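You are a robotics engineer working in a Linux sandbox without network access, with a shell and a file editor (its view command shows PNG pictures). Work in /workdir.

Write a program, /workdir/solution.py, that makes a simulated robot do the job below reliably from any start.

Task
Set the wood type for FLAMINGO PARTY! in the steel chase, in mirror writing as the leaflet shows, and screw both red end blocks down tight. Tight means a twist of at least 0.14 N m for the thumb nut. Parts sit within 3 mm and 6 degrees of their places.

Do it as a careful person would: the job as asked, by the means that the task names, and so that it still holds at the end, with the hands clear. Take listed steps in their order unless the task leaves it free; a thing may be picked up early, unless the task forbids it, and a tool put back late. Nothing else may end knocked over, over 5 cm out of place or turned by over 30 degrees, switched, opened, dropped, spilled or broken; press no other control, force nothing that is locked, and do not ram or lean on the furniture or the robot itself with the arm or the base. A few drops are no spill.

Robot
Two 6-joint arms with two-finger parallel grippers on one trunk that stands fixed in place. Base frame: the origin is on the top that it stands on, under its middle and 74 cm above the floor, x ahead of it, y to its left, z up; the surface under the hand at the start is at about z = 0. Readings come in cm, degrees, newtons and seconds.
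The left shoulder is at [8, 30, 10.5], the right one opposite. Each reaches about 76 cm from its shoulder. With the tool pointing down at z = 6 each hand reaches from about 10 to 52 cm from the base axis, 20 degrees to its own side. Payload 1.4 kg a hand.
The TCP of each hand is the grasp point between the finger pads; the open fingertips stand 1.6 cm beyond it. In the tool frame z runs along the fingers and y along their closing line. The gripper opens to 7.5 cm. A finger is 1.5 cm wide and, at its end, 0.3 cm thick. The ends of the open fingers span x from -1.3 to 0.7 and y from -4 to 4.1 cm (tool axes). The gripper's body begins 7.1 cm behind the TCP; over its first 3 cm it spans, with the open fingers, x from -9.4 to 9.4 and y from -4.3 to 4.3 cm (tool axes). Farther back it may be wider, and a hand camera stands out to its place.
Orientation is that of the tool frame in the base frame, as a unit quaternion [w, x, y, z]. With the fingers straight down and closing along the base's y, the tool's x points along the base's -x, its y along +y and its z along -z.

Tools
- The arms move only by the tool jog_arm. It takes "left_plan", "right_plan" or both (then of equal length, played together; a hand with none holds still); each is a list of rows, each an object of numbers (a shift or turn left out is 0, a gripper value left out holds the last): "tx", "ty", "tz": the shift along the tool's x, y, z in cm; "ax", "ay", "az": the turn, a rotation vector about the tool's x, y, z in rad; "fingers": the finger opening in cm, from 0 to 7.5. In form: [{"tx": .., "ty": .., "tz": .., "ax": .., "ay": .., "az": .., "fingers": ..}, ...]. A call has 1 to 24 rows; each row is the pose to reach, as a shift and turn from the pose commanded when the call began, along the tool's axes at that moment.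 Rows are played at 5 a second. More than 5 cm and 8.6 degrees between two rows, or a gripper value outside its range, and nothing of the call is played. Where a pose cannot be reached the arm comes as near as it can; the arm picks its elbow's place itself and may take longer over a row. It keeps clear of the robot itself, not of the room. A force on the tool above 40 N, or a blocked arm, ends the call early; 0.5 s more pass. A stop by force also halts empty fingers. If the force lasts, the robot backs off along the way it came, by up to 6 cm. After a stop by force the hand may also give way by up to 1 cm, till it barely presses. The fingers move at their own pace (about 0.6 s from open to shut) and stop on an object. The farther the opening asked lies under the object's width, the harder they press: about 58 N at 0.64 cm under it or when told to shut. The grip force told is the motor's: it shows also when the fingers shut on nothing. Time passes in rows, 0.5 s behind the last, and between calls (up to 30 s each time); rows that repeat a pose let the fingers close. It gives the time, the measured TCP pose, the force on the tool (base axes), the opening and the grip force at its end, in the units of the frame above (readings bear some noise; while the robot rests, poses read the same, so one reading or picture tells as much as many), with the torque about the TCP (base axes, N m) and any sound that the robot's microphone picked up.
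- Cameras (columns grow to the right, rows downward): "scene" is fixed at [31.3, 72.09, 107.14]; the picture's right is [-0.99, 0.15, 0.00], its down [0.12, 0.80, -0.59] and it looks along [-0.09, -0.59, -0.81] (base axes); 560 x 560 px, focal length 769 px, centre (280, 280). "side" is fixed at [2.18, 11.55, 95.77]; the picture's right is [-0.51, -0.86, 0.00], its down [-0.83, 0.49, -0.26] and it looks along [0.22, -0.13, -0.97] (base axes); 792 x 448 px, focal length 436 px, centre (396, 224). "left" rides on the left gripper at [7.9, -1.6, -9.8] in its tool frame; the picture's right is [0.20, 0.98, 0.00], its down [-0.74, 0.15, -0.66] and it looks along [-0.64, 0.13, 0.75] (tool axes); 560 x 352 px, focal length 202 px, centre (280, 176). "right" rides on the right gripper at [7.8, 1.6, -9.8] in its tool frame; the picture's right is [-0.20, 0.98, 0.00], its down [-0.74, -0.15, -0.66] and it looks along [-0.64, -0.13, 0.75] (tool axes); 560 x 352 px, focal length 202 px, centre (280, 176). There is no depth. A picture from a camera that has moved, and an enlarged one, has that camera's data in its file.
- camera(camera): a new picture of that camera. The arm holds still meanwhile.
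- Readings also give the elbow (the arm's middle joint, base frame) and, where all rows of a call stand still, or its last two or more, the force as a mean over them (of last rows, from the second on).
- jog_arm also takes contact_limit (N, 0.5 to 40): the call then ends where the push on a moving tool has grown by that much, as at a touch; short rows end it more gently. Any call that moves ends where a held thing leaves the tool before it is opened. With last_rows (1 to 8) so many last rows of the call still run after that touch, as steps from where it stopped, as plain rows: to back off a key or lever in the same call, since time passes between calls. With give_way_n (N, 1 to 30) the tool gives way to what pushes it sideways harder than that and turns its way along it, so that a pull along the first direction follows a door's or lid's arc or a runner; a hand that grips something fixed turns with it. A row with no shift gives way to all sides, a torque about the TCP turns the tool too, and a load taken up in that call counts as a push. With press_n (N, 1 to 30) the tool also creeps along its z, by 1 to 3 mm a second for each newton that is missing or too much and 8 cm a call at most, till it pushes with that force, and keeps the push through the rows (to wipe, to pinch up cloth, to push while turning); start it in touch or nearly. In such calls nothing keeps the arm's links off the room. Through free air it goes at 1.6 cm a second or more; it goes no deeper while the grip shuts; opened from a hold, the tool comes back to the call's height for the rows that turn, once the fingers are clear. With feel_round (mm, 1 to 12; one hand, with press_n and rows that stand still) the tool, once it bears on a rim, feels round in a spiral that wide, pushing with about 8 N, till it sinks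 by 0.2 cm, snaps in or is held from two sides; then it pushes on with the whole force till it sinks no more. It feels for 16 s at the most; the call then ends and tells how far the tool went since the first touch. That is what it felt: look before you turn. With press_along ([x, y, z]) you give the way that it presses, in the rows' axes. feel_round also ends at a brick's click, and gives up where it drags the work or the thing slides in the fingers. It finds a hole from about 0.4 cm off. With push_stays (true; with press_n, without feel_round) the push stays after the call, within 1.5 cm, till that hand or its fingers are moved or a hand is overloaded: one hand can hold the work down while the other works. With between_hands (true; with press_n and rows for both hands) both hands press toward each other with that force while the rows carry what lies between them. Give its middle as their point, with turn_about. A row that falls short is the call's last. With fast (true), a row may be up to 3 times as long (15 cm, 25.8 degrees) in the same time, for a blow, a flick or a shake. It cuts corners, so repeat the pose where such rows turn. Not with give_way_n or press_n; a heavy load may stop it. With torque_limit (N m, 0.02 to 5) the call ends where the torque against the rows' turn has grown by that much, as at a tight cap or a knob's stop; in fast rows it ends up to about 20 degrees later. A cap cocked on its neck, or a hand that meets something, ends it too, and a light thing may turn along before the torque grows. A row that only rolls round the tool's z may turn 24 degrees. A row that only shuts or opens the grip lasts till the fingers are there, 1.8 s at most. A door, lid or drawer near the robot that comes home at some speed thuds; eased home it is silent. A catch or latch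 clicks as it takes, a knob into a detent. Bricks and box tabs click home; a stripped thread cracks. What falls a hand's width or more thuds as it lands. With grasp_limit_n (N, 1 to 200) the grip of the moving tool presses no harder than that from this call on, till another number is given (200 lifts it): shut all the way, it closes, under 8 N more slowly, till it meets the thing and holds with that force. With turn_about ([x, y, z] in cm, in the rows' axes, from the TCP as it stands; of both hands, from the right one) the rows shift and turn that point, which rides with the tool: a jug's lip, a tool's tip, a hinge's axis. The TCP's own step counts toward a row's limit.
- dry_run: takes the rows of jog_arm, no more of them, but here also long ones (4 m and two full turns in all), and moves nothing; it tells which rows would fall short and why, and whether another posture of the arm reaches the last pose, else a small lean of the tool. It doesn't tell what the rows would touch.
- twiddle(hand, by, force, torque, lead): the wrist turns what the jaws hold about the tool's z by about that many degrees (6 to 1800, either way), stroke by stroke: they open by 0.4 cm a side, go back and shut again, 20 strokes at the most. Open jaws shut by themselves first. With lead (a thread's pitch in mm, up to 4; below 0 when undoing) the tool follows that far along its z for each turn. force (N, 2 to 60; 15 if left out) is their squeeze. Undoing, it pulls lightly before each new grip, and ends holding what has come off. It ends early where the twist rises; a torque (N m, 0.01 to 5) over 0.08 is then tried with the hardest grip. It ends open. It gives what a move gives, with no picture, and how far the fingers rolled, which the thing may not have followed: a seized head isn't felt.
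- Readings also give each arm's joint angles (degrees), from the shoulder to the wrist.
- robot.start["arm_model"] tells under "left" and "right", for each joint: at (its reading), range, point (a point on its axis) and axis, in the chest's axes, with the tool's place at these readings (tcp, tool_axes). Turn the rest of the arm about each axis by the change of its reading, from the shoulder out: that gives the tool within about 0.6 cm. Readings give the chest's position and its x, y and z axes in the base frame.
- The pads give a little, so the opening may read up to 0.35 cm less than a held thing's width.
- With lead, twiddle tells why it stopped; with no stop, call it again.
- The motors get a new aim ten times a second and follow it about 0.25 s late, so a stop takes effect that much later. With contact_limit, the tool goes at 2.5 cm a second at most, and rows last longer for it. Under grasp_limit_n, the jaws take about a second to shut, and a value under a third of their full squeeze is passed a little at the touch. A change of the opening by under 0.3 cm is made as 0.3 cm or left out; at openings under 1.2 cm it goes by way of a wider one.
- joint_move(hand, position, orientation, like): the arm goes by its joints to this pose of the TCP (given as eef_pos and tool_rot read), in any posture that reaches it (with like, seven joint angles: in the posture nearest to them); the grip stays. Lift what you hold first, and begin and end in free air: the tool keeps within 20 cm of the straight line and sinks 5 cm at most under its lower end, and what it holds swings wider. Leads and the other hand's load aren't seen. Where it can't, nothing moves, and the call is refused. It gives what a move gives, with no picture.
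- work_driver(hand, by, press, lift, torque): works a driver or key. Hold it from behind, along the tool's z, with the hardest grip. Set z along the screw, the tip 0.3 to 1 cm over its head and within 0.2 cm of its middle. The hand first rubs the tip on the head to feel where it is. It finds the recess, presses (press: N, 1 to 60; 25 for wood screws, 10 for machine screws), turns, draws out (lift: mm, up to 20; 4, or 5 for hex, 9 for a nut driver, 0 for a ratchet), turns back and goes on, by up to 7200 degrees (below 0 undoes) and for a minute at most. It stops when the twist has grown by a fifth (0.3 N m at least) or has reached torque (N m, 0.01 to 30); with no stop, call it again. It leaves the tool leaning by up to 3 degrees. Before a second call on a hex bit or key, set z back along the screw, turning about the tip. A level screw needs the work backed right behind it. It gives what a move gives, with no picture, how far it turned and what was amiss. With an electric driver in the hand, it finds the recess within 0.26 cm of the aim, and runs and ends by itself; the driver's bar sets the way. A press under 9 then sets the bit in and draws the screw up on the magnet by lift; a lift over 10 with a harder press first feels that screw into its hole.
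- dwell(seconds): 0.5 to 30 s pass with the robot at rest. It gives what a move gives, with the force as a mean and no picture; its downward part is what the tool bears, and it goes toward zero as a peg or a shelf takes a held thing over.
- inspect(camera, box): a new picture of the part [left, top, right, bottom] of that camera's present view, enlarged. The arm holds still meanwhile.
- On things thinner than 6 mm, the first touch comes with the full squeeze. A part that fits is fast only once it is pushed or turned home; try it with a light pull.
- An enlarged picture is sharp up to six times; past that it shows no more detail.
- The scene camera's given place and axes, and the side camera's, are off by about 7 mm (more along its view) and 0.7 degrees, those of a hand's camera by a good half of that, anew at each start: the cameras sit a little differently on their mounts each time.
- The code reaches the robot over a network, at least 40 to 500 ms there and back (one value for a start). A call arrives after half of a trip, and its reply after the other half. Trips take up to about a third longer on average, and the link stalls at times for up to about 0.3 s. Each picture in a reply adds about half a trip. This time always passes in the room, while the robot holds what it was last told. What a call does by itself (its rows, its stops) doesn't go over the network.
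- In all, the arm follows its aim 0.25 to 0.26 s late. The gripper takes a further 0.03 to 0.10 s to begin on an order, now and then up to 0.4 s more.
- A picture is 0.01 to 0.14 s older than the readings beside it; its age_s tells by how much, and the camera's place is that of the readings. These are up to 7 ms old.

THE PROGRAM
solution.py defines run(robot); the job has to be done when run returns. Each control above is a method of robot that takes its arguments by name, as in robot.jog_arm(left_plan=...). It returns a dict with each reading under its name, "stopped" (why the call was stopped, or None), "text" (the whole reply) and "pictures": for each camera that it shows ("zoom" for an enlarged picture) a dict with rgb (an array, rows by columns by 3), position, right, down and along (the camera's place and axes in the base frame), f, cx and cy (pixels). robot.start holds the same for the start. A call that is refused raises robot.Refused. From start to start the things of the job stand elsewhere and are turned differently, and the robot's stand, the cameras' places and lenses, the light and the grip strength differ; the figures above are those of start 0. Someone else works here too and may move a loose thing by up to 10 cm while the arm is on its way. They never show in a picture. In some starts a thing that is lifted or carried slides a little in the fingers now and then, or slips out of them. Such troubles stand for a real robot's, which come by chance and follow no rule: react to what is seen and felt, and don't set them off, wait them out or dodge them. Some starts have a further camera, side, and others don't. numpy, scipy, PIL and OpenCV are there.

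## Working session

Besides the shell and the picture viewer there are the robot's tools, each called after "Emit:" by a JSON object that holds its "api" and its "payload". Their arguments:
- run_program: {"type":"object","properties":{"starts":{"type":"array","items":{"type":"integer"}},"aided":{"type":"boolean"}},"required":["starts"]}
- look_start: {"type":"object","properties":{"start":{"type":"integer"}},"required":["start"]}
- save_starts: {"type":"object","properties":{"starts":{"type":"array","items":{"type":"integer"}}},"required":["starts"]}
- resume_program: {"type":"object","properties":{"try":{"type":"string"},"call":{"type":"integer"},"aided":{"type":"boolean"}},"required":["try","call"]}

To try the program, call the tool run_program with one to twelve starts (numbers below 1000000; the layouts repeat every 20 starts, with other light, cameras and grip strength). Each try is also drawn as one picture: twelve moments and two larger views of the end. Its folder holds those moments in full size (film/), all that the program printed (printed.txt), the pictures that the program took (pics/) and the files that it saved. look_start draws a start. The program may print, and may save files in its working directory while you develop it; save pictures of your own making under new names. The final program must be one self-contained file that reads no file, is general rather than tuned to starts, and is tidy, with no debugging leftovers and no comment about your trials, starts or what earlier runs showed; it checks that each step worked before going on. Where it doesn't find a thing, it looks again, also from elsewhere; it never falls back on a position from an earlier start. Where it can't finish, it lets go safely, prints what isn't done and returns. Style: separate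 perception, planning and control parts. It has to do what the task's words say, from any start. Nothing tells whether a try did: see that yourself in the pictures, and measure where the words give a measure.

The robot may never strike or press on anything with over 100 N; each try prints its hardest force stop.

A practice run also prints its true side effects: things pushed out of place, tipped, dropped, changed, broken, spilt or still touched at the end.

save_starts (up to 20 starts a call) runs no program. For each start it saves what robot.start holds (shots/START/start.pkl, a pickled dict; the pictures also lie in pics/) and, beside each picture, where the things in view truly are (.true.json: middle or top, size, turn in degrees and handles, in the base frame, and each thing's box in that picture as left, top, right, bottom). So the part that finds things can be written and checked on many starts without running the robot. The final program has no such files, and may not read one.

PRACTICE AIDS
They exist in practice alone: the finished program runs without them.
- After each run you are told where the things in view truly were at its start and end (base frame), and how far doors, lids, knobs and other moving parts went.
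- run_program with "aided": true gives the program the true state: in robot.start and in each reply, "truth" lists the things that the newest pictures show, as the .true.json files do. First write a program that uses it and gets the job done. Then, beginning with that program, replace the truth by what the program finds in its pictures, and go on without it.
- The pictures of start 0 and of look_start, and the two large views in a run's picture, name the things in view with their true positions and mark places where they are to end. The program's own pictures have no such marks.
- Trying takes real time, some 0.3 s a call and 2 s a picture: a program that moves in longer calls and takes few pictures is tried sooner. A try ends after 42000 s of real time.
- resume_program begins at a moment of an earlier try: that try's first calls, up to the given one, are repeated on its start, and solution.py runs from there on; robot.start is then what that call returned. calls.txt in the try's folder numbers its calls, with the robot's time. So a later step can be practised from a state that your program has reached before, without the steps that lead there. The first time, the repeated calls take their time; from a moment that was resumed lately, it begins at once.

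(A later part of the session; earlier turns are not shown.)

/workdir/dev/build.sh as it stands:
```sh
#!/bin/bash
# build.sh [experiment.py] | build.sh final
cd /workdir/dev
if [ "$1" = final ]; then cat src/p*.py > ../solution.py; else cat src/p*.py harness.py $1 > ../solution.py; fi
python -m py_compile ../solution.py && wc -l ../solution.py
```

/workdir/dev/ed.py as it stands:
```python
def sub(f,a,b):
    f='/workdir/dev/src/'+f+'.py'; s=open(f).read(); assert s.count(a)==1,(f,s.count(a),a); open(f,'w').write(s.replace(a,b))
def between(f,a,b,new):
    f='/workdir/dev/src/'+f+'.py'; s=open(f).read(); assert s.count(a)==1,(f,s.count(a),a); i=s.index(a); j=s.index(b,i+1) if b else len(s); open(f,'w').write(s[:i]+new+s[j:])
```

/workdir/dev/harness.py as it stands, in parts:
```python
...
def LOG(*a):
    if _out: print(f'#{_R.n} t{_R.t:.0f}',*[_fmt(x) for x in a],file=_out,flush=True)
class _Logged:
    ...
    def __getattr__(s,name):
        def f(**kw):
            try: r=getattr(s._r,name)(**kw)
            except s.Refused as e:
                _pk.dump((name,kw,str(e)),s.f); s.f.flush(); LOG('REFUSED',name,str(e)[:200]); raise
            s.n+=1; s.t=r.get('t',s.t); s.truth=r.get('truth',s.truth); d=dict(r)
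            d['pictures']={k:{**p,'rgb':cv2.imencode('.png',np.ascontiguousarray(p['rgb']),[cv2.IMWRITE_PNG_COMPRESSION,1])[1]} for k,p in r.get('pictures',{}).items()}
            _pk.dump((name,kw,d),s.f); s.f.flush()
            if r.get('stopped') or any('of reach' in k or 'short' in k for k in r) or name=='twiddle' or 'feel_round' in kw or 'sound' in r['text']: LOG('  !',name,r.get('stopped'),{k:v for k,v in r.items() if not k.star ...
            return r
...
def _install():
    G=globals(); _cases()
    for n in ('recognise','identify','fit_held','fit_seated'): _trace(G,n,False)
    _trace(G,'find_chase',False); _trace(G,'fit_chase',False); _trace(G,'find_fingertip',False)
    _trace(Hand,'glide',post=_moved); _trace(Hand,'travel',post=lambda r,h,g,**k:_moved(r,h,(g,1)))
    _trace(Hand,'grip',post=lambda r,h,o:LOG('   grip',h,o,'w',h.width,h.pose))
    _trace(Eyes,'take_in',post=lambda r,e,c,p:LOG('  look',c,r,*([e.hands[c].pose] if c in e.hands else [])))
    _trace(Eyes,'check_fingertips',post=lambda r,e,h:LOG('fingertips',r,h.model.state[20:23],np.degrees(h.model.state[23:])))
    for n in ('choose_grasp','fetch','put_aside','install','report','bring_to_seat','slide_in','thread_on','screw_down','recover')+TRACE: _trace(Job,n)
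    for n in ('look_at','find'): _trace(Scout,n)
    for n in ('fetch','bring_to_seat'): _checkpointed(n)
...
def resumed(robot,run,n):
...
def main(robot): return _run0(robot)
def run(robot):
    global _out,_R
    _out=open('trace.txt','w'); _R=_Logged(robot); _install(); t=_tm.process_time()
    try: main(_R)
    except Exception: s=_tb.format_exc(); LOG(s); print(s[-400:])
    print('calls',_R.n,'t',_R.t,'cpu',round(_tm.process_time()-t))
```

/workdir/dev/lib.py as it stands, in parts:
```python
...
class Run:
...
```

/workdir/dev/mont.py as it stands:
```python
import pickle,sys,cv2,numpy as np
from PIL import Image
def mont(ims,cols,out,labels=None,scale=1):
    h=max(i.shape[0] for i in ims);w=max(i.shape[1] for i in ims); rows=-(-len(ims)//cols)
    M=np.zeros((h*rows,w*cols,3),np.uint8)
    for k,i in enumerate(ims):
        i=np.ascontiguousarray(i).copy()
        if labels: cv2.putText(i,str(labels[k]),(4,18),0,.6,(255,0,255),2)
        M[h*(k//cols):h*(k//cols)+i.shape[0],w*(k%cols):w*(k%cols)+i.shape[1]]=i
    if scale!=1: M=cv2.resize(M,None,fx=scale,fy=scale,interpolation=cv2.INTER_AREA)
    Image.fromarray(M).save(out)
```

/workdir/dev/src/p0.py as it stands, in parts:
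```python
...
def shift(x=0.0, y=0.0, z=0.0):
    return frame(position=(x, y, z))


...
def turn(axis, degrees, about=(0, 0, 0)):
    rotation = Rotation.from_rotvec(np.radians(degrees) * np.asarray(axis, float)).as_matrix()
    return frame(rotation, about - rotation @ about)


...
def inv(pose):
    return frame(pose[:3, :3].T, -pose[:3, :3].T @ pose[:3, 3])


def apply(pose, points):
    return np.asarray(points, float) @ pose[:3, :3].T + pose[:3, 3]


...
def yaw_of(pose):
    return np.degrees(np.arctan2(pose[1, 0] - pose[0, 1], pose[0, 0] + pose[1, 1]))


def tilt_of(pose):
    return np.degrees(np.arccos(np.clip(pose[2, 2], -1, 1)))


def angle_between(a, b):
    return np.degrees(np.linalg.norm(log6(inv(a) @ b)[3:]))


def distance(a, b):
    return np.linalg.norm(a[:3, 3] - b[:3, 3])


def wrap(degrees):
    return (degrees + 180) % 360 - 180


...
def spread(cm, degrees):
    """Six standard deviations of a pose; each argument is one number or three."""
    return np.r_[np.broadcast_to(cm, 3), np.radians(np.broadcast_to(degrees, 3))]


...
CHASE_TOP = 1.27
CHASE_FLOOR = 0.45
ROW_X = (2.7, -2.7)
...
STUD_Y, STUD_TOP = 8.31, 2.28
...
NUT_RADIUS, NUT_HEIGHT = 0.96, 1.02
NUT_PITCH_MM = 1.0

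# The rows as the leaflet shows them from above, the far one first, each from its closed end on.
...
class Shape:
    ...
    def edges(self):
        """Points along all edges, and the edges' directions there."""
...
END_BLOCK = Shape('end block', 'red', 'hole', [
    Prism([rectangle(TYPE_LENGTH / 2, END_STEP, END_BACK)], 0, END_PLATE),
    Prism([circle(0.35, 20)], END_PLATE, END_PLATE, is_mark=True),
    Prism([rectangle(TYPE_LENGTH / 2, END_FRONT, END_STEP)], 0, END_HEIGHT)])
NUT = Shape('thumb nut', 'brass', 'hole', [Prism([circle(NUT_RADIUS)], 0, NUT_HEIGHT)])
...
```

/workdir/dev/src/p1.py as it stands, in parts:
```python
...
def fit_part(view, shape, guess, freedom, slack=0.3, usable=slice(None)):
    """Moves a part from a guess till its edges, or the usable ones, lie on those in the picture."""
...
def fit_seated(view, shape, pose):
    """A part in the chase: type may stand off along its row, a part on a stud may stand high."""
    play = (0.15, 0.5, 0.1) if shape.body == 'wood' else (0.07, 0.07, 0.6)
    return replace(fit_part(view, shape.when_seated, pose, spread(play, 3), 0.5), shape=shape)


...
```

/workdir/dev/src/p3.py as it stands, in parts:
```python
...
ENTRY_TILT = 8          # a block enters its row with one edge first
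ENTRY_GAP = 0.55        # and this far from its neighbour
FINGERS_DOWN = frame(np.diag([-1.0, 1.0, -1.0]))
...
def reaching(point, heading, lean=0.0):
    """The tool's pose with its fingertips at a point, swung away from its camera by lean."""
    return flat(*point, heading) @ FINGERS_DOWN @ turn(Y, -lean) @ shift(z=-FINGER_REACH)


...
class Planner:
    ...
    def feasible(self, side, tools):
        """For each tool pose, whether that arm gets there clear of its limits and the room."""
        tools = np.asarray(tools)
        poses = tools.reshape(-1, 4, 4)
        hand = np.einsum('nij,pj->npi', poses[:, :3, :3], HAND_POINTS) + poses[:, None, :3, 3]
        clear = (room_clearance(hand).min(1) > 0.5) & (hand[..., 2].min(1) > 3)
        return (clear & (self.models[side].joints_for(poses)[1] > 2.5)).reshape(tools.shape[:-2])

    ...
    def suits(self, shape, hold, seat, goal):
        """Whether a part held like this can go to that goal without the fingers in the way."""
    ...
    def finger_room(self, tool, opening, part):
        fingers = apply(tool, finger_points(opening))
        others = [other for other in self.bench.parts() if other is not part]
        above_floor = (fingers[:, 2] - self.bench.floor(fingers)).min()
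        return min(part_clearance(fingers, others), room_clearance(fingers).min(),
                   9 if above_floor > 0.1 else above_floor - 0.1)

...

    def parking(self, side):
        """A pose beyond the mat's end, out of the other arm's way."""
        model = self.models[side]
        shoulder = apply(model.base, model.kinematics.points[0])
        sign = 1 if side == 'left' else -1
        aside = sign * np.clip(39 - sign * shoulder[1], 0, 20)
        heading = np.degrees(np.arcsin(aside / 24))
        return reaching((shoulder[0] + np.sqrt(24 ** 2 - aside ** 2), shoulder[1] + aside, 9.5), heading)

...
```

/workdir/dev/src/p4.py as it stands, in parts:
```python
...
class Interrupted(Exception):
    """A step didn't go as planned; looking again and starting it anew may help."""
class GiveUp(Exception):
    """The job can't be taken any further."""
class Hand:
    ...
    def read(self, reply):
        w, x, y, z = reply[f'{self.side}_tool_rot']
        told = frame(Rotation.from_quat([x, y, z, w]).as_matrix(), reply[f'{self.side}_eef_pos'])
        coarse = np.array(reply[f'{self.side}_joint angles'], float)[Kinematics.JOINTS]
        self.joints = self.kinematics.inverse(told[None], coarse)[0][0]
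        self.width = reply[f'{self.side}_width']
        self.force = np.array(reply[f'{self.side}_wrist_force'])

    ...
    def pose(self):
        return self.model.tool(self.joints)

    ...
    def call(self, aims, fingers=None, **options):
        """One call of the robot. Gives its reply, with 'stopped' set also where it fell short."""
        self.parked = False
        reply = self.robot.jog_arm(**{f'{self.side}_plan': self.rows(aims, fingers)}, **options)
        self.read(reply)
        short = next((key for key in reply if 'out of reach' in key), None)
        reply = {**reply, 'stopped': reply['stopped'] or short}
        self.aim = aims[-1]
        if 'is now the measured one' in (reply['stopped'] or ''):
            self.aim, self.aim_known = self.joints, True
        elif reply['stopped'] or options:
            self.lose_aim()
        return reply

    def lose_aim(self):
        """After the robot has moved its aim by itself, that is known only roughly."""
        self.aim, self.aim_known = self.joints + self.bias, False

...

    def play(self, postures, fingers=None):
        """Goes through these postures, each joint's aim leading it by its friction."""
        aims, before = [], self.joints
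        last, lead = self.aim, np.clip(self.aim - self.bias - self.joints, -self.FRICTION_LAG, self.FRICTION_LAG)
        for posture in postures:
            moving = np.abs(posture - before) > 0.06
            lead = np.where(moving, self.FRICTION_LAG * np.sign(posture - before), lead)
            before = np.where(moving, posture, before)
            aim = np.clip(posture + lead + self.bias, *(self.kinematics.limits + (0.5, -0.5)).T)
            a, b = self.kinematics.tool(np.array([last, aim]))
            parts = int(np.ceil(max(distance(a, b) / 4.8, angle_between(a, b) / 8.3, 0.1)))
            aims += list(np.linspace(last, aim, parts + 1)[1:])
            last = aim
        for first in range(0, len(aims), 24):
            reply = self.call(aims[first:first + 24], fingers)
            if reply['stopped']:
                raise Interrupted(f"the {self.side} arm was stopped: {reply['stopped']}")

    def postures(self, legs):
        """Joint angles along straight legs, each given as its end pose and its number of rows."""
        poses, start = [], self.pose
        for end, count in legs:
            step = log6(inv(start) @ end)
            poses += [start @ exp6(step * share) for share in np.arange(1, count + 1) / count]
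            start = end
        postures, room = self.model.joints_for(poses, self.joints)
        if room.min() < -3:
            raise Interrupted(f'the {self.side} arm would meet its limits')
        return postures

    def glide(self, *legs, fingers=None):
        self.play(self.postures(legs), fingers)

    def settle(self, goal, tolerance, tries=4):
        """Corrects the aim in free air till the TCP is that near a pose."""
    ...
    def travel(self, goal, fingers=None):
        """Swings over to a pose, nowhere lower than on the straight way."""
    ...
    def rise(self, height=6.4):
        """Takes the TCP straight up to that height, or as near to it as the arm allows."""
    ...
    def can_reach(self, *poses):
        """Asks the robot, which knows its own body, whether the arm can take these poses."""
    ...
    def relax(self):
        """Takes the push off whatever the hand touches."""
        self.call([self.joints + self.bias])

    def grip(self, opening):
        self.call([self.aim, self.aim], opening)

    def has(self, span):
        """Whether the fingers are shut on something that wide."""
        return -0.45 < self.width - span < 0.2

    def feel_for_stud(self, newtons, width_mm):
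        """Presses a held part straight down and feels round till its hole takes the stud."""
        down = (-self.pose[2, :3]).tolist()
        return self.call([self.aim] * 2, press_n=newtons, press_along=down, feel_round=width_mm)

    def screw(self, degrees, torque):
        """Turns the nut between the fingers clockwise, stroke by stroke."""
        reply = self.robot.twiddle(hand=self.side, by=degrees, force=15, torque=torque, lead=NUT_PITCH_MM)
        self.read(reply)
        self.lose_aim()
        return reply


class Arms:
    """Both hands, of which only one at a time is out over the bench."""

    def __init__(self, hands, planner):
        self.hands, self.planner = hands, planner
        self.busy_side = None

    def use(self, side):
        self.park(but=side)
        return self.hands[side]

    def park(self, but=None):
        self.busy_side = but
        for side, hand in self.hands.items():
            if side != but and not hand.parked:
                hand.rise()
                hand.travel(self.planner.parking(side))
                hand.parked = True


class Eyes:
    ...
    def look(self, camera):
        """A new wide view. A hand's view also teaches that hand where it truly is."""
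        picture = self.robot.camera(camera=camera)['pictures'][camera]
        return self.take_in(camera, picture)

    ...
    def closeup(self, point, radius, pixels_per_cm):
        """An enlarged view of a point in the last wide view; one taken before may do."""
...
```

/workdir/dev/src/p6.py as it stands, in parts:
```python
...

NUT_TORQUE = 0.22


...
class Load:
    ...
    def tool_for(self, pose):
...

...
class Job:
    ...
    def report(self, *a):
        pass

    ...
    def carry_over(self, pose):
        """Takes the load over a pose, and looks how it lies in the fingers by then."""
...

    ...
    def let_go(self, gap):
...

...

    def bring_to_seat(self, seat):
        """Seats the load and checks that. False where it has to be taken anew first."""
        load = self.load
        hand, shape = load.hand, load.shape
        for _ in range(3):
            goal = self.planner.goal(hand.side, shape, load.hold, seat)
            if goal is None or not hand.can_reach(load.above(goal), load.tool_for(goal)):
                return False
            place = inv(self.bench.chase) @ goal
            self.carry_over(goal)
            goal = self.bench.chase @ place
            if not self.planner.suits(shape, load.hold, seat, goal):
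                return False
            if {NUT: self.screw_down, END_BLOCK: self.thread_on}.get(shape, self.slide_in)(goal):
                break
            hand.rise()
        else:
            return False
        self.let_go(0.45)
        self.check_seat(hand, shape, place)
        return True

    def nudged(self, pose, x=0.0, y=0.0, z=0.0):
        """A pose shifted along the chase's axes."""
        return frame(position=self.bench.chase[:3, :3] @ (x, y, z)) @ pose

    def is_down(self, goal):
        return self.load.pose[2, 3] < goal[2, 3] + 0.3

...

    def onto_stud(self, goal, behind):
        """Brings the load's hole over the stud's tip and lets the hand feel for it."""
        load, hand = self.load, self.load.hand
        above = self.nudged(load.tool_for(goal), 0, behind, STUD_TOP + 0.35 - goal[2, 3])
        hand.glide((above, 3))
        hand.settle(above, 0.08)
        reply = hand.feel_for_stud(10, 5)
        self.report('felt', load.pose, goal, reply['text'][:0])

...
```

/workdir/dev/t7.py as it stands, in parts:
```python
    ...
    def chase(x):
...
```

View /tmp/m.png

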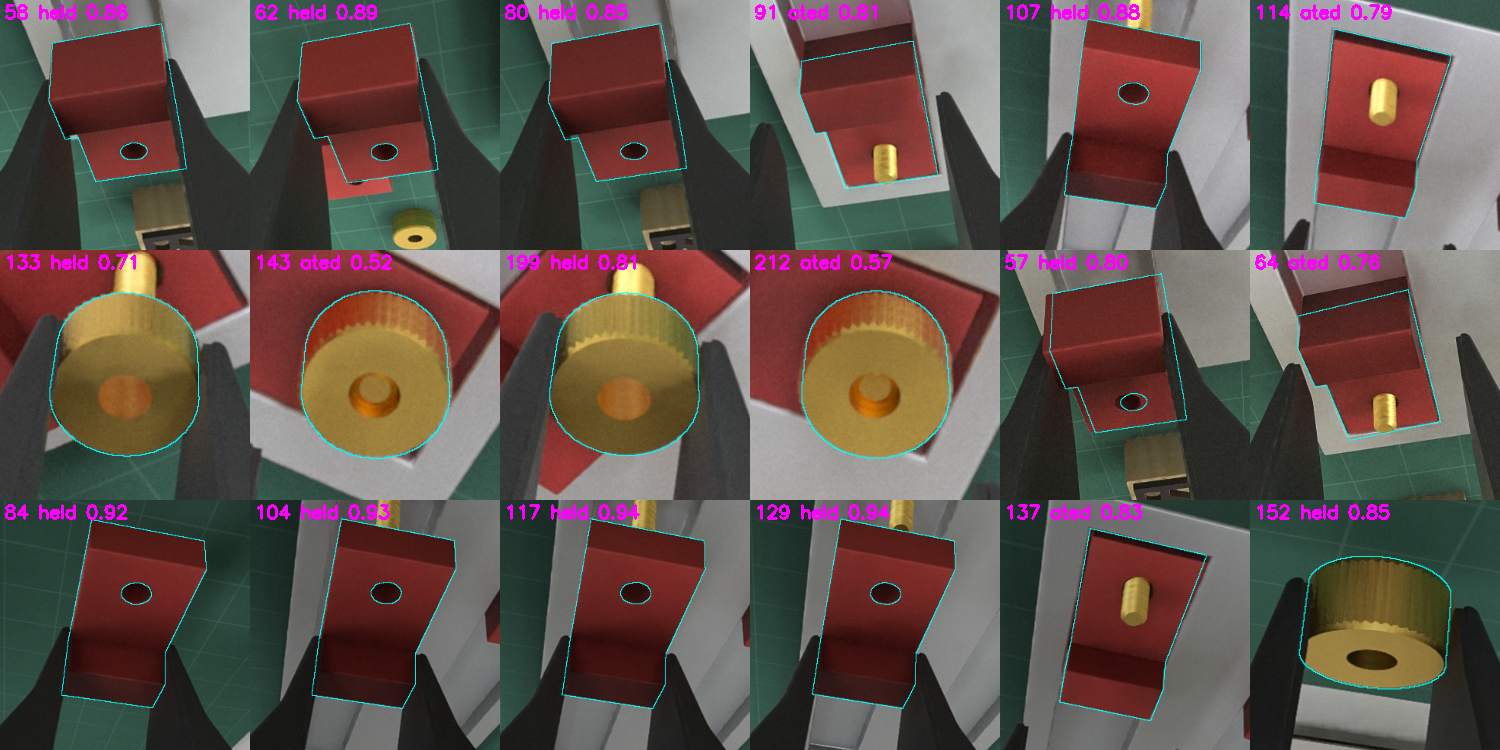

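```bash
cd /workdir/dev; python - <<'E'
from ed import *
between('p1',"    closing = np.abs(hold[1, :3]) > 0.7 if","    part = fit_part(view, shape, tool @ hold, freedom, usable",'''    closing, along = np.abs(hold[1:3, :3]) > 0.7
    sideways = apply(hold, shape.edges[0])[:, 1] * np.sign(apply(inv(tool), view.pose[:3, 3])[1])
    off_pads = sideways < sideways.max() - 0.25     # the finger on the camera's side hides a strip
    freedom = spread(np.where(closing, 0.1, np.where(along, 0.08, 0.2)), np.where(closing, 4, 1))
''')
E
cat > e3.py <<'E'
def main(robot):
    j,seat=resumed(robot,'007_start2',129); load=j.load; hand=load.hand
    goal=j.planner.goal(hand.side,NUT,load.hold,seat); j.carry_over(goal)
    above=shift(z=STUD_TOP+.35-goal[2,3])@load.tool_for(goal)
    hand.glide((above,3)); hand.settle(above,.12)
    LOG('above',load.pose,goal)
    hand.glide((shift(z=-.7)@above,3)); LOG('d1',load.pose)
    hand.glide((shift(z=-1.3)@above,3)); LOG('d2',load.pose)
    hand.call([hand.aim]*8,press_n=6); LOG('press',load.pose,hand.force)
    def tw(by):
        r=hand.screw(by,.22); LOG('tw',hand.pose,hand.width,r['text'].split('chest axes')[-1][60:].replace('\n',' | '),r['left_torque']); return r
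    def height():
        hand.grip(4); hand.rise(5); j.scout.look('left')
        p=fit_seated(j.eyes.closeup(goal[:3,3]+Z*.5,1.6,90),NUT,shift(z=.2)@j.bench.chase@seat); LOG('HEIGHT',p,j.bench.chase); return p.pose[2,3]
    tw(150)
    for i in range(6):
        z=height()
        t=reaching((*(j.bench.chase@seat)[:2,3],z+.3),-40)
        hand.travel(shift(z=1.5)@t,fingers=2.9); hand.settle(shift(z=1.5)@t,.15); hand.glide((t,3)); hand.settle(t,.12)
        r=tw(450)
        if r['stopped'] and i>2: break
    height()
E
./build.sh e3.py
```

```text
2057 ../solution.py
```

Emit:
{"api": "resume_program", "payload": {"try": "007_start2", "call": 129}}

```text
start 2: the program ran to its end; ended at 481 s after 65 calls; force stops 0; side effects: none; picture: runs/008_start2/film.png
truly, at the start (base frame, cm): type chase middle [26.2, 0.7, 1.7], turned -90.0 degrees; letter block middle [21.7, -21.6, 1.8], turned -90.0 degrees; letter block middle [28.7, -16.0, 1.8], turned -90.0 degrees; letter block middle [35.7, 22.6, 1.8], turned -90.0 degrees; letter block middle [28.7, -21.6, 1.8], turned -90.0 degrees; letter block middle [43.9, 9.0, 1.8], turned -99.0 degrees; letter block middle [28.7, -27.2, 1.8], turned -90.0 degrees; letter block middle [35.7, -21.6, 1.8], turned -90.0 degrees; letter block middle [28.7, 22.6, 1.8], turned -90.0 degrees; flamingo block middle [28.7, 28.2, 1.8], turned -90.0 degrees; letter block middle [21.7, 17.0, 1.8], turned -90.0 degrees; letter block middle [20.2, -28.1, 1.8], turned 158.0 degrees; letter block middle [28.7, 17.0, 1.8], turned -90.0 degrees; letter block middle [21.7, -16.0, 1.8], turned -90.0 degrees; letter block middle [21.7, 28.2, 1.8], turned -90.0 degrees; exclamation block middle [35.7, -16.0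, 1.8], turned -90.0 degrees
truly, at the end (base frame, cm): type chase middle [26.3, 0.7, 1.7], turned -90.0 degrees; letter block middle [21.7, -21.6, 1.8], turned -90.0 degrees; letter block middle [28.7, -16.0, 1.8], turned -90.0 degrees; letter block middle [35.7, 22.6, 1.8], turned -90.0 degrees; letter block middle [28.7, -21.6, 1.8], turned -90.0 degrees; letter block middle [43.9, 9.0, 1.8], turned -99.0 degrees; letter block middle [28.7, -27.2, 1.8], turned -90.0 degrees; letter block middle [35.7, -21.6, 1.8], turned -90.0 degrees; letter block middle [28.7, 22.6, 1.8], turned -90.0 degrees; flamingo block middle [28.7, 28.2, 1.8], turned -90.0 degrees; letter block middle [21.7, 17.0, 1.8], turned -90.0 degrees; letter block middle [20.2, -28.1, 1.8], turned 158.0 degrees; letter block middle [28.7, 17.0, 1.8], turned -90.0 degrees; letter block middle [21.7, -16.0, 1.8], turned -90.0 degrees; letter block middle [21.7, 28.2, 1.8], turned -90.0 degrees; exclamation block middle [35.7, -16.0, 1.8], turned -90.0 degrees
calls 65 t 479.9 cpu 3
```

```bash
cd /workdir/dev; grep -v "fit_chase\|look\|fit_seated\|! twiddle\|grip left" ../runs/008_start2/trace.txt | awk '!/glide/ || NR<12' | cut -c1-300
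```

```text
#1 t211    glide left [-2.37 8.49 5.62 y-39.9 t0.2] err [-0.17 -0.07 -0.08] [-0.1  0.2 -0.3] F [ 0.9 -0.3 -0.8] w 1.82
#3 t211 fit_held -> <thumb nut q0.68 [-2.30 8.43 3.29 y-40.0 t1.5]>
#4 t214    glide left [-2.47 8.56 4.76 y-39.9 t1.1] err [-0.03  0.02  0.02] [-0.1  0.  -0.1] F [ 0.6 -1.  -0.1] w 1.82
#4 t214 above [-2.35 8.46 2.65 y-40.0 t0.1] [-2.32 8.45 1.35 y-39.9 t0.0]
#5 t215    glide left [-2.47 8.56 4.06 y-39.9 t1.1] err [-0.01  0.03  0.06] [ 0.  -0.5 -0.1] F [-0.8  0.5 -0.6] w 1.82
#5 t215 d1 [-2.31 8.48 1.99 y-40.0 t0.5]
#6 t216    glide left [-2.47 8.56 3.46 y-39.9 t1.1] err [0.04 0.12 0.44] [-0.2 -0.4  0.2] F [ 0.2 -0.4  4.2] w 1.82
#6 t216 d2 [-2.26 8.56 1.77 y-39.7 t0.5]
#7 t219 press [-2.27 8.53 1.75 y-39.7 t0.6] [-0.4 -0.4  4.9]
#8 t234 tw [-2.28 8.68 4.01 y-68.4 t0.6] 3.00 s rolled: 150.0 | strokes: 3 (0.02 0.02 0.00)
#10 t237    glide left [-2.23 8.72 5.04 y-68.5 t0.8] err [-0.04  0.06 -0.17] [ 0.3 -0.  -0.1] F [-0.9 -0.5  0.1] w 3.99
#12 t237 HEIGHT <thumb nut q0.64 [-2.28 8.46 1.73 y-0.4 t2.3]> [-4.99 0.21 0.00 y0.0 t0.0]
#22 t282 tw [-2.08 8.92 3.47 y-128.3 t0.7] 3.07 s rolled: 450.0 | strokes: 4 (-0.03 0.02 -0.02)
#26 t284 HEIGHT <thumb nut q0.64 [-2.35 8.48 1.60 y0.1 t1.9]> [-5.01 0.24 0.00 y0.0 t0.0]
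#32 t326 tw [-2.26 8.58 3.22 y-128.3 t1.1] 3.07 s rolled: 450.0 | strokes: 4 (0.01 0.03 0.00)
#36 t329 HEIGHT <thumb nut q0.58 [-2.36 8.47 1.47 y-0.1 t1.1]> [-5.01 0.23 0.00 y-0.0 t0.0]
#42 t369 tw [-2.22 8.60 3.19 y-128.7 t1.0] 3.07 s rolled: 450.0 | strokes: 4 (-0.01 0.03 0.02)
#46 t372 HEIGHT <thumb nut q0.59 [-2.33 8.46 1.33 y0.2 t1.0]> [-4.98 0.24 0.00 y-0.0 t0.0]
#51 t412 tw [-2.34 8.62 3.19 y-128.7 t1.6] 3.07 s rolled: 450.0 | strokes: 4 (-0.04 -0.02 0.02)
#55 t415 HEIGHT <thumb nut q0.57 [-2.32 8.45 1.23 y-0.2 t1.1]> [-4.98 0.22 0.00 y-0.1 t0.0]
#61 t477 tw [-2.18 8.43 3.38 y-5.8 t1.1] 3.14 s rolled: 341.0 | strokes: 6 | stopped: the twist at the wrist rose to the torque asked for (-0.02 -0.01 -0.01)
#65 t480 HEIGHT <thumb nut q0.53 [-2.23 8.48 1.23 y-0.4 t1.1]> [-4.96 0.18 0.00 y-0.2 t0.0]
```

```bash
cd /workdir/dev; python - <<'E'
from ed import *
sub('p0',"CHASE_FLOOR = 0.45","CHASE_FLOOR = 0.42")
sub('p0',"NUT_PITCH_MM = 1.0","NUT_PITCH_MM = 1.0\nNUT_START = 1.75        # how low a nut sinks on its stud before the thread takes it")
sub('p4',"    def play(self, postures, fingers=None):","    def play(self, postures, fingers=None, **options):")
sub('p4',"reply = self.call(aims[first:first + 24], fingers)","reply = self.call(aims[first:first + 24], fingers, **options)")
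between('p4',"    def feel_for_stud(","class Arms:",'''    def press_down(self, newtons, *legs):
        """Keeps pushing straight down with that force along these legs."""
        self.play(self.postures(legs), press_n=newtons, press_along=(-self.pose[2, :3]).tolist())

    def feel_for_stud(self):
        """Presses a held part straight down and feels round till its hole takes the stud."""
        self.call([self.aim] * 2, press_n=8, press_along=(-self.pose[2, :3]).tolist(), feel_round=10)

    def screw(self, degrees, torque):
        """Turns a nut clockwise, stroke by stroke. True if that torque was reached."""
        reply = self.robot.twiddle(hand=self.side, by=degrees, force=15, torque=torque, lead=NUT_PITCH_MM)
        self.read(reply)
        self.lose_aim()
        return 'rose to the torque' in (reply['stopped'] or '')


''')
between('p6',"    def bring_to_seat(","    def nudged(",'''    def bring_to_seat(self, seat):
        """Seats the load and checks that. False where it has to be taken anew first."""
        load = self.load
        hand, shape = load.hand, load.shape
        insert = {NUT: self.start_nut, END_BLOCK: self.thread_on}.get(shape, self.slide_in)
        for aside in RETRY_OFFSETS:
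            goal = self.planner.goal(hand.side, shape, load.hold, seat)
            if goal is None or not hand.can_reach(load.above(goal), load.tool_for(goal)):
                return False
            place = inv(self.bench.chase) @ goal
            self.carry_over(goal)
            goal = self.bench.chase @ place
            if not self.planner.suits(shape, load.hold, seat, goal):
                return False
            if insert(self.nudged(goal, *aside)):
                break
            hand.rise()
        else:
            return False
        if shape is NUT:
            self.tighten(hand, place)
        else:
            self.let_go(0.45)
        self.check_seat(hand, shape, place)
        return True

''')
between('p6',"    def onto_stud(","def run(robot)",'''    def onto_stud(self, goal, caught_under):
        """Lowers the load's hole onto the stud's tip, feeling round for it where it isn't met."""
        load, hand = self.load, self.load.hand
        above = shift(z=STUD_TOP + 0.4 - goal[2, 3]) @ load.tool_for(goal)
        hand.glide((above, 3))
        hand.settle(above, 0.12)
        hand.glide((shift(z=-0.6) @ above, 3), (shift(z=-1.3) @ above, 3))
        self.report('lowered', load.pose, goal)
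        if load.pose[2, 3] > caught_under:
            hand.feel_for_stud()
            self.report('felt', load.pose, goal)
        return load.pose[2, 3] < caught_under

    def thread_on(self, goal):
        """Puts an end block over its stud, and rocks it down into its row."""
        load, hand = self.load, self.load.hand
        if not self.onto_stud(self.nudged(goal, y=0.05), STUD_TOP - 0.55):
            return False
        for angle in (2.5, 6):
            hand.press_down(5, *[(turn(Z, share * angle, goal[:3, 3]) @ hand.pose, rows)
                                 for share, rows in ((0, 4), (1, 4), (-1, 8), (0, 4))])
            self.report('rocked', load.pose, goal)
            if self.is_down(goal):
                return True
        return False

    def start_nut(self, goal):
        return self.onto_stud(goal, NUT_START + 0.2)

    def tighten(self, hand, place):
        """Screws the nut that sits on its stud down, till the torque is reached twice in a row."""
        heading = yaw_of(hand.pose @ FINGERS_DOWN)
        self.load, self.last_seen = None, apply(self.bench.chase, place[:3, 3])
        hand.relax()
        hand.screw(300, NUT_TORQUE)
        stops = 0
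        for _ in range(10):
            hand.grip(NUT_OPENING)
            hand.rise(5.2)
            nut = self.see_seated(hand, NUT, shift(z=0.15) @ place)
            self.report('nut', nut, stops)
            if nut.quality < 0.3 or nut.pose[2, 3] > NUT_START + 0.25:
                raise Interrupted("the thumb nut isn't on its stud")
            is_low = nut.pose[2, 3] < place[2, 3] + 0.2
            if stops >= 2 and is_low:
                return
            tool = reaching((*apply(self.bench.chase, place[:3, 3])[:2], max(nut.pose[2, 3] + 0.3, 1.75)), heading)
            hand.travel(shift(z=1.5) @ tool)
            hand.settle(shift(z=1.5) @ tool, 0.2)
            hand.glide((tool, 3))
            hand.settle(tool, 0.15)
            stops = stops + 1 if hand.screw(90 if stops and is_low else 720, NUT_TORQUE) else 0
        raise GiveUp("a thumb nut doesn't come tight")

    def see_seated(self, hand, shape, place):
        self.scout.look(hand.side)
        pose = self.bench.chase @ place
        return fit_seated(self.eyes.closeup(apply(pose, shape.middle), shape.radius + 0.4, 70), shape, pose)

    def check_seat(self, hand, shape, place):
        part = self.see_seated(hand, shape, place)
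        off = apply(inv(self.bench.chase), part.pose[:3, 3]) - place[:3, 3]
        self.report('seated', shape, off, tilt_of(part.pose), part.quality)
        self.bench.seated.append((shape, shift(y=max(off[1], 0)) @ place))


''')
sub('p6',"NUT_TORQUE = 0.22\n","NUT_TORQUE = 0.24       # N m; well over the 0.14 that count as tight\nNUT_OPENING = 3.2\nRETRY_OFFSETS = ((0, 0), (0, 0.12), (0.12, 0), (-0.12, 0), (0, -0.1))   # across and along the row\n")
E
cat > e3.py <<'E'
def main(robot):
    j,seat=resumed(robot,'007_start2',129); hand=j.load.hand
    j.bring_to_seat(seat)
    def tw(by,tq):
        t=reaching((*(j.bench.chase@seat)[:2,3],1.75),-40)
        hand.grip(3.2); hand.rise(5); hand.travel(shift(z=1.5)@t); hand.settle(shift(z=1.5)@t,.15); hand.glide((t,3)); hand.settle(t,.12)
        r=robot.twiddle(hand='left',by=by,torque=tq,force=30); hand.read(r); hand.lose_aim(); LOG('TW',by,tq,r['text'].split('chest axes')[-1][55:].replace('\n',' | '))
    for by,tq in ((-40,.14),(-40,.18),(-40,.22),(90,.3),(90,.4),(90,.55),(90,.8)): tw(by,tq)
E
./build.sh e3.py
```

```text
2082 ../solution.py
```

Emit:
{"api": "resume_program", "payload": {"try": "007_start2", "call": 129}}

```text
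start 2: the program ran to its end; ended at 951 s after 95 calls; force stops 0; side effects: none; picture: runs/009_start2/film.png
truly, at the start (base frame, cm): type chase middle [26.2, 0.7, 1.7], turned -90.0 degrees; letter block middle [21.7, -21.6, 1.8], turned -90.0 degrees; letter block middle [28.7, -16.0, 1.8], turned -90.0 degrees; letter block middle [35.7, 22.6, 1.8], turned -90.0 degrees; letter block middle [28.7, -21.6, 1.8], turned -90.0 degrees; letter block middle [43.9, 9.0, 1.8], turned -99.0 degrees; letter block middle [28.7, -27.2, 1.8], turned -90.0 degrees; letter block middle [35.7, -21.6, 1.8], turned -90.0 degrees; letter block middle [28.7, 22.6, 1.8], turned -90.0 degrees; flamingo block middle [28.7, 28.2, 1.8], turned -90.0 degrees; letter block middle [21.7, 17.0, 1.8], turned -90.0 degrees; letter block middle [20.2, -28.1, 1.8], turned 158.0 degrees; letter block middle [28.7, 17.0, 1.8], turned -90.0 degrees; letter block middle [21.7, -16.0, 1.8], turned -90.0 degrees; letter block middle [21.7, 28.2, 1.8], turned -90.0 degrees; exclamation block middle [35.7, -16.0, 1.8], turned -90.0 degrees
truly, at the end (base frame, cm): type chase middle [25.9, 1.0, 1.7], turned -88.0 degrees; letter block middle [21.7, -21.6, 1.8], turned -90.0 degrees; letter block middle [28.7, -16.0, 1.8], turned -90.0 degrees; letter block middle [35.7, 22.6, 1.8], turned -90.0 degrees; letter block middle [28.7, -21.6, 1.8], turned -90.0 degrees; letter block middle [43.9, 9.0, 1.8], turned -99.0 degrees; letter block middle [28.7, -27.2, 1.8], turned -90.0 degrees; letter block middle [35.7, -21.6, 1.8], turned -90.0 degrees; letter block middle [28.7, 22.6, 1.8], turned -90.0 degrees; flamingo block middle [28.7, 28.2, 1.8], turned -90.0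 degrees; letter block middle [21.7, 17.0, 1.8], turned -90.0 degrees; letter block middle [20.2, -28.1, 1.8], turned 158.0 degrees; letter block middle [28.7, 17.0, 1.8], turned -90.0 degrees; letter block middle [21.7, -16.0, 1.8], turned -90.0 degrees; letter block middle [21.7, 28.2, 1.8], turned -90.0 degrees; exclamation block middle [35.7, -16.0, 1.8], turned -90.0 degrees
; return fn(j,*a)
                                    ~~^^^^^^
  File "solution.py", line 2002, in w
    try: r=fn(*a,**k)
           ~~^^^^^^^^
  File "solution.py", line 1863, in bring_to_seat
    self.tighten(hand, place)
    ~~~~~~~~~~~~^^^^^^^^^^^^^
  File "solution.py", line 1946, in tighten
    raise GiveUp("a thumb nut doesn't come tight")
<run_path>.GiveUp: a thumb nut doesn't come tight

calls 95 t 951.0 cpu 5
```

```bash
cd /workdir/dev; grep "report\|TW\|! \|Error\|RAISED" ../runs/009_start2/trace.txt | cut -c1-220
```

```text
#6 t216 report  lowered [-2.30 8.48 1.78 y-40.1 t0.3] [-2.29 8.49 1.35 y-40.0 t0.0] -> None
#8 t245   ! twiddle None {'fingers rolled': 300.0, 'strokes': 4}
#12 t247 report  nut <thumb nut q0.49 [-2.22 8.55 1.66 y-40.0 t3.1]> 0 -> None
#16 t306   ! twiddle None {'fingers rolled': 720.0, 'strokes': 6}
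#20 t308 report  nut <thumb nut q0.67 [-2.17 8.47 1.42 y-40.5 t1.5]> 0 -> None
#24 t385   ! twiddle None {'fingers rolled': 720.0, 'strokes': 6}
#28 t388 report  nut <thumb nut q0.64 [-2.20 8.47 1.27 y-40.0 t1.7]> 0 -> None
#32 t482   ! twiddle the grip shut on nothing {'fingers rolled': 538.0, 'strokes': 5}
#36 t485 report  nut <thumb nut q0.54 [-2.25 8.51 1.20 y-40.4 t1.5]> 0 -> None
#40 t550   ! twiddle the twist at the wrist rose to the torque asked for {'fingers rolled': 177.0, 'strokes': 5}
#44 t553 report  nut <thumb nut q0.51 [-2.34 8.71 1.22 y-39.7 t0.8]> 1 -> None
#49 t578   ! twiddle None {'fingers rolled': 90.0, 'strokes': 3}
#53 t580 report  nut <thumb nut q0.58 [-2.39 8.65 1.15 y-40.5 t1.2]> 0 -> None
#60 t664   ! twiddle the grip shut on nothing {'fingers rolled': 175.0, 'strokes': 4}
#64 t668 report  nut <thumb nut q0.30 [-2.54 8.96 1.07 y-39.2 t1.2]> 0 -> None
#70 t735   ! twiddle the grip shut on nothing {'fingers rolled': 176.0, 'strokes': 3}
#74 t738 report  nut <thumb nut q0.50 [-2.70 8.98 1.14 y-38.5 t1.0]> 0 -> None
#78 t805   ! twiddle the grip shut on nothing {'fingers rolled': 176.0, 'strokes': 3}
#82 t808 report  nut <thumb nut q0.49 [-2.72 9.02 1.12 y-38.6 t1.3]> 0 -> None
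#86 t889   ! twiddle the grip shut on nothing {'fingers rolled': 177.0, 'strokes': 4}
#90 t892 report  nut <thumb nut q0.49 [-2.75 9.00 1.09 y-38.4 t1.1]> 0 -> None
#95 t951   ! twiddle the grip shut on nothing {'fingers rolled': 100.0, 'strokes': 2}
#95 t951 bring_to_seat RAISED GiveUp("a thumb nut doesn't come tight")
```

```bash
cd /workdir/dev; grep -B1 -A1 "! twiddle" ../runs/009_start2/trace.txt | grep -v "^--" | cut -c1-170 | tail -28; python - <<'E'
from lib import *
R=Run('009_start2')
for n,c in enumerate(R.calls):
    if c and c[0]=='twiddle': print(n,R.calls[n-1][2]['left_eef_pos'],c[2]['left_eef_pos'],c[2]['left_joint angles'][-1],c[2]['left_width'],c[2]['left_wrist_force'],c[2]['left_torque'])
E
ls ../runs/009_start2/film ../runs/009_start2/
```

```text
#17 t307    grip left 3.20 w 3.07 [-2.07 8.59 3.73 y-38.3 t0.2]
#23 t314    glide left [-2.25 8.52 3.35 y-40.2 t0.0] err [-0.04  0.   -0.09] [ 0.1  0.1 -0.2] F [-0.8  0.1  0.4] w 3.07
#24 t385   ! twiddle None {'fingers rolled': 720.0, 'strokes': 6}
#25 t386    grip left 3.20 w 3.23 [-2.47 8.71 3.74 y-38.2 t1.1]
#31 t393    glide left [-2.26 8.50 3.35 y-40.2 t0.0] err [-0.06 -0.05  0.  ] [ 0.1  0.  -0.2] F [0.3 0.1 0.3] w 3.23
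#32 t482   ! twiddle the grip shut on nothing {'fingers rolled': 538.0, 'strokes': 5}
#33 t484    grip left 3.20 w 3.20 [-0.53 9.05 3.39 y11.3 t1.3]
#39 t493    glide left [-2.26 8.50 3.35 y-40.2 t0.0] err [-0.05  0.01 -0.02] [-0.2 -0.1 -0. ] F [ 0.5 -0.2  0.2] w 3.20
#40 t550   ! twiddle the twist at the wrist rose to the torque asked for {'fingers rolled': 177.0, 'strokes': 5}
#41 t552    grip left 3.20 w 3.23 [-2.58 9.13 3.56 y14.7 t3.2]
#48 t561    glide left [-2.35 8.69 3.35 y-40.2 t0.0] err [-0.03 -0.01  0.13] [ 0.   0.1 -0.2] F [0.4 0.3 2.1] w 3.23
#49 t578   ! twiddle None {'fingers rolled': 90.0, 'strokes': 3}
#50 t579    grip left 3.20 w 3.30 [-2.46 8.86 3.22 y-128.7 t1.3]
#59 t592    glide left [-2.35 8.73 3.35 y-40.2 t0.0] err [ 0.02  0.13 -0.07] [-0.1 -0.1  0.1] F [-0.6  1.3  2.4] w 3.30
#60 t664   ! twiddle the grip shut on nothing {'fingers rolled': 175.0, 'strokes': 4}
#61 t666    grip left 3.20 w 3.20 [-1.39 11.14 3.44 y36.0 t0.4]
#69 t679    glide left [-2.61 8.91 3.35 y-40.2 t0.0] err [ 0.03 -0.1   0.02] [-0.1  0.1  0.1] F [ 0.3  0.5 -0.2] w 3.20
#70 t735   ! twiddle the grip shut on nothing {'fingers rolled': 176.0, 'strokes': 3}
#71 t736    grip left 3.20 w 3.20 [-2.69 11.59 3.47 y25.8 t0.8]
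#77 t745    glide left [-2.76 8.96 3.35 y-40.2 t0.0] err [ 0.02  0.07 -0.02] [0.1 0.  0. ] F [-1.2  0.4  0.6] w 3.20
#78 t805   ! twiddle the grip shut on nothing {'fingers rolled': 176.0, 'strokes': 3}
#79 t807    grip left 3.20 w 3.20 [-0.69 9.85 4.11 y17.9 t0.1]
#85 t815    glide left [-2.76 8.98 3.35 y-40.2 t0.0] err [-0.06 -0.05  0.01] [-0.   0.1 -0.2] F [-0.4  0.1  0.9] w 3.20
#86 t889   ! twiddle the grip shut on nothing {'fingers rolled': 177.0, 'strokes': 4}
#87 t891    grip left 3.20 w 3.20 [0.65 9.95 3.45 y21.3 t0.2]
#94 t901    glide left [-2.80 8.96 3.35 y-40.2 t0.0] err [-0.13 -0.03 -0.03] [-0.2  0.1 -0.1] F [ 0.1 -0.2  0.6] w 3.20
#95 t951   ! twiddle the grip shut on nothing {'fingers rolled': 100.0, 'strokes': 2}
#95 t951 bring_to_seat RAISED GiveUp("a thumb nut doesn't come tight")
8 [28.76, 8.32, 4.73] [28.93, 8.4, 4.72] 58.5 2.94 [-1.1, 0.2, -1.3] [-0.01, -0.01, 0.05]
16 [28.85, 8.26, 4.23] [29.09, 8.34, 4.39] 4.7 3.07 [0.9, -0.3, -0.5] [-0.02, 0.02, 0.01]
24 [28.95, 8.25, 4.04] [29.17, 8.78, 4.5] 5.1 7.49 [-0.6, 0.2, 0.6] [-0.01, -0.01, 0.02]
32 [28.88, 8.15, 4.13] [30.79, 8.88, 4.2] 46.2 0.0 [-0.5, -0.2, -0.3] [-0.02, -0.01, 0.01]
40 [28.88, 8.27, 4.03] [28.33, 10.25, 4.29] 50.3 7.46 [0.4, 3.5, 2.2] [-0.01, 0.01, 0.03]
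49 [28.77, 8.34, 4.09] [28.64, 8.35, 3.97] -76.5 3.0 [-0.4, -0.1, 1.1] [0.0, -0.01, 0.01]
60 [28.86, 8.48, 4.01] [30.0, 10.94, 4.22] 67.2 0.0 [0.4, -0.6, -0.2] [0.02, -0.01, -0.03]
70 [28.66, 8.63, 4.02] [28.86, 11.14, 4.19] 58.4 0.0 [0.8, 0.2, 0.4] [0.0, 0.01, 0.01]
78 [28.39, 8.7, 3.98] [30.56, 9.67, 4.8] 51.9 0.0 [0.6, 0.1, 0.1] [0.0, 0.02, 0.01]
86 [28.41, 8.66, 4.03] [32.0, 9.87, 4.17] 53.6 0.0 [-0.2, -0.6, 0.4] [-0.01, -0.02, 0.0]
95 [28.25, 8.64, 3.99] [28.63, 11.0, 4.21] 75.7 0.0 [-0.2, 0.4, 0.7] [-0.01, 0.01, 0.01]
../runs/009_start2/:
calls.pkl
calls.txt
cases.pkl
ckpt.pkl
film
film.png
pics
printed.txt
solution.py
trace.txt

../runs/009_start2/film:
00_206s.png
01_217s.png
02_245s.png
03_385s.png
04_482s.png
05_550s.png
06_580s.png
07_664s.png
08_735s.png
09_889s.png
10_951s.png
11_951s.png
```

```bash
cd /workdir/dev; python - <<'E'
from ed import *
sub('p0',"NUT_PITCH_MM = 1.0\n","")
between('p4',"    def screw(self","class Arms:",'''    def twist(self, degrees, torque):
        """Turns what the fingers hold clockwise. Gives how far it got, and if the torque stopped it."""
        start = self.pose
        axis = start[:3, 3]
        postures = self.postures([(turn(Z, -degrees * share, axis) @ start, 1) for share in np.linspace(0, 1, 20)[1:]])
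        reply = self.call(self.lead_through(postures)[:24], torque_limit=torque)
        return -wrap(yaw_of(self.pose @ inv(start)) + 90) + 90, 'torque' in (reply['stopped'] or '')


''')
between('p4',"    def play(self","    def postures(",'''    def lead_through(self, postures):
        """Aims for these postures, in which each joint leads by its friction, a row apart."""
        aims, before = [], self.joints
        last, lead = self.aim, np.clip(self.aim - self.bias - self.joints, -self.FRICTION_LAG, self.FRICTION_LAG)
        for posture in postures:
            moving = np.abs(posture - before) > 0.06
            lead = np.where(moving, self.FRICTION_LAG * np.sign(posture - before), lead)
            before = np.where(moving, posture, before)
            aim = np.clip(posture + lead + self.bias, *(self.kinematics.limits + (0.5, -0.5)).T)
            a, b = self.kinematics.tool(np.array([last, aim]))
            parts = int(np.ceil(max(distance(a, b) / 4.8, angle_between(a, b) / 8.3, 0.1)))
            aims += list(np.linspace(last, aim, parts + 1)[1:])
            last = aim
        return aims

    def play(self, postures, fingers=None, **options):
        aims = self.lead_through(postures)
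        for first in range(0, len(aims), 24):
            reply = self.call(aims[first:first + 24], fingers, **options)
            if reply['stopped']:
                raise Interrupted(f"the {self.side} arm was stopped: {reply['stopped']}")

''')
sub('p4',"        elif reply['stopped'] or options:","        elif reply['stopped'] or 'press_n' in options:")
sub('p4',"""    def grip(self, opening):
        self.call([self.aim, self.aim], opening)""","""    def grip(self, opening, newtons=200):
        self.call([self.aim, self.aim], opening, grasp_limit_n=newtons)""")
sub('p3',"    def parking(self",'''    def stroke(self, side, point):
        """The headings between which that hand turns a nut there: as wide as reach and room allow."""
        model = self.models[side]
        away = point[:2] - apply(model.base, model.kinematics.points[0])[:2]
        headings = np.degrees(np.arctan2(away[1], away[0])) + np.arange(-100, 101, 5)
        tools = [reaching(point, heading) for heading in headings]
        usable = [heading for heading, tool, works in zip(headings, tools, self.feasible(side, tools))
                  if works and self.finger_room(tool, NUT_OPENING, None) > 0.25]
        return max(usable), max(min(usable), max(usable) - 155)

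    def parking(self''')
sub('p3',"ENTRY_GAP = 0.55 ","NUT_OPENING = 2.8\nENTRY_GAP = 0.55 ")
sub('p6',"NUT_OPENING = 3.2\n","")
between('p6',"    def tighten(","    def see_seated(",'''    def tighten(self, hand, place):
        """Screws the nut that sits on its stud down, till the torque stops two strokes in a row."""
        self.load, self.last_seen = None, apply(self.bench.chase, place[:3, 3])
        hand.relax()
        height, stops = NUT_START, 0
        for count in range(40):
            hand.grip(NUT_OPENING)
            hand.rise(hand.pose[2, 3] + 1.1)
            if count % 4 == 0 or stops:
                nut = self.see_seated(hand, NUT, shift(z=height - place[2, 3]) @ place)
                self.report('nut', nut, stops)
                if nut.quality < 0.3 or nut.pose[2, 3] > NUT_START + 0.25:
                    raise Interrupted("the thumb nut isn't on its stud")
                height = nut.pose[2, 3]
            if stops >= 2 and height < place[2, 3] + 0.2:
                return
            tips = np.r_[apply(self.bench.chase, place[:3, 3])[:2], max(height + 0.35, 1.8)]
            first, last = self.planner.stroke(hand.side, tips)
            tool = reaching(tips, first)
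            hand.travel(shift(z=1.1) @ tool)
            hand.glide((tool, 3))
            hand.settle(tool, 0.17)
            hand.grip(0, NUT_GRIP)
            if hand.has(2 * NUT_RADIUS):
                turned, stopped = hand.twist(first - last, NUT_TORQUE)
                self.report('twist', first, last, turned, stopped, hand.width, hand.pose)
                stops = stops + 1 if stopped and (turned < 40 or not stops) else 0
        raise GiveUp("a thumb nut doesn't come tight")

''')
sub('p6',"RETRY_OFFSETS =","NUT_GRIP = 25           # N; the pads slip before the chase turns\nRETRY_OFFSETS =")
s=open('harness.py').read()
s=s.replace("post=lambda r,h,o:LOG","post=lambda r,h,o,*n:LOG").replace("or 'feel_round' in kw or","or 'feel_round' in kw or 'torque_limit' in kw or").replace("and k!='t'})","and k!='t' and 'allow' not in k},*([r['left_torque'],r['right_torque']] if 'torque_limit' in kw else []))")
open('harness.py','w').write(s)
E
cat > e3.py <<'E'
def main(robot):
    j,seat=resumed(robot,'007_start2',129); hand=j.load.hand
    j.bring_to_seat(seat)
    def tw(by,tq,g):
        t=reaching((*(j.bench.chase@seat)[:2,3],1.75),25)
        hand.grip(2.8); hand.rise(5); j.scout.look('left'); LOG('chase',j.bench.chase); hand.travel(shift(z=1.5)@t); hand.glide((t,3)); hand.settle(t,.15); hand.grip(0,g)
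        LOG('TW',by,tq,hand.twist(by,tq))
    for by,tq,g in ((30,2,8),(30,2,15),(30,2,25),(-25,.1,25),(-25,.14,25),(-25,.18,25),(-25,.22,25),(-25,.3,25),(90,.4,57),(40,.6,57),(40,.9,57)): tw(by,tq,g)
E
./build.sh e3.py
```

```text
2101 ../solution.py
```

Emit:
{"api": "resume_program", "payload": {"try": "007_start2", "call": 129}}

```text
start 2: the program ran to its end; ended at 221 s after 11 calls; force stops 0; side effects: none; picture: runs/010_start2/film.png
truly, at the start (base frame, cm): type chase middle [26.2, 0.7, 1.7], turned -90.0 degrees; letter block middle [21.7, -21.6, 1.8], turned -90.0 degrees; letter block middle [28.7, -16.0, 1.8], turned -90.0 degrees; letter block middle [35.7, 22.6, 1.8], turned -90.0 degrees; letter block middle [28.7, -21.6, 1.8], turned -90.0 degrees; letter block middle [43.9, 9.0, 1.8], turned -99.0 degrees; letter block middle [28.7, -27.2, 1.8], turned -90.0 degrees; letter block middle [35.7, -21.6, 1.8], turned -90.0 degrees; letter block middle [28.7, 22.6, 1.8], turned -90.0 degrees; flamingo block middle [28.7, 28.2, 1.8], turned -90.0 degrees; letter block middle [21.7, 17.0, 1.8], turned -90.0 degrees; letter block middle [20.2, -28.1, 1.8], turned 158.0 degrees; letter block middle [28.7, 17.0, 1.8], turned -90.0 degrees; letter block middle [21.7, -16.0, 1.8], turned -90.0 degrees; letter block middle [21.7, 28.2, 1.8], turned -90.0 degrees; exclamation block middle [35.7, -16.0, 1.8], turned -90.0 degrees
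truly, at the end (base frame, cm): type chase middle [26.2, 0.7, 1.7], turned -90.0 degrees; letter block middle [28.7, -16.0, 1.8], turned -90.0 degrees; letter block middle [35.7, 22.6, 1.8], turned -90.0 degrees; letter block middle [28.7, -21.6, 1.8], turned -90.0 degrees; letter block middle [43.9, 9.0, 1.8], turned -99.0 degrees; letter block middle [28.7, -27.2, 1.8], turned -90.0 degrees; letter block middle [35.7, -21.6, 1.8], turned -90.0 degrees; letter block middle [28.7, 22.6, 1.8], turned -90.0 degrees; flamingo block middle [28.7, 28.2, 1.8], turned -90.0 degrees; letter block middle [21.7, 17.0, 1.8], turned -90.0 degrees; letter block middle [20.2, -28.1, 1.8], turned 158.0 degrees; letter block middle [28.7, 17.0, 1.8], turned -90.0 degrees; letter block middle [21.7, -16.0, 1.8], turned -90.0 degrees; letter block middle [21.7, 28.2, 1.8], turned -90.0 degrees; exclamation block middle [35.7, -16.0, 1.8], turned -90.0 degrees; balloon block middle [21.7, 22.6, 1.8], turned -90.0 degrees
 bring_to_seat
    self.tighten(hand, place)
    ~~~~~~~~~~~~^^^^^^^^^^^^^
  File "solution.py", line 1955, in tighten
    first, last = self.planner.stroke(hand.side, tips)
                  ~~~~~~~~~~~~~~~~~~~^^^^^^^^^^^^^^^^^
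  File "solution.py", line 1308, in stroke
    return max(usable), max(min(usable), max(usable) - 155)
           ~~~^^^^^^^^
ValueError: max() iterable argument is empty

calls 11 t 219.9 cpu 1
```

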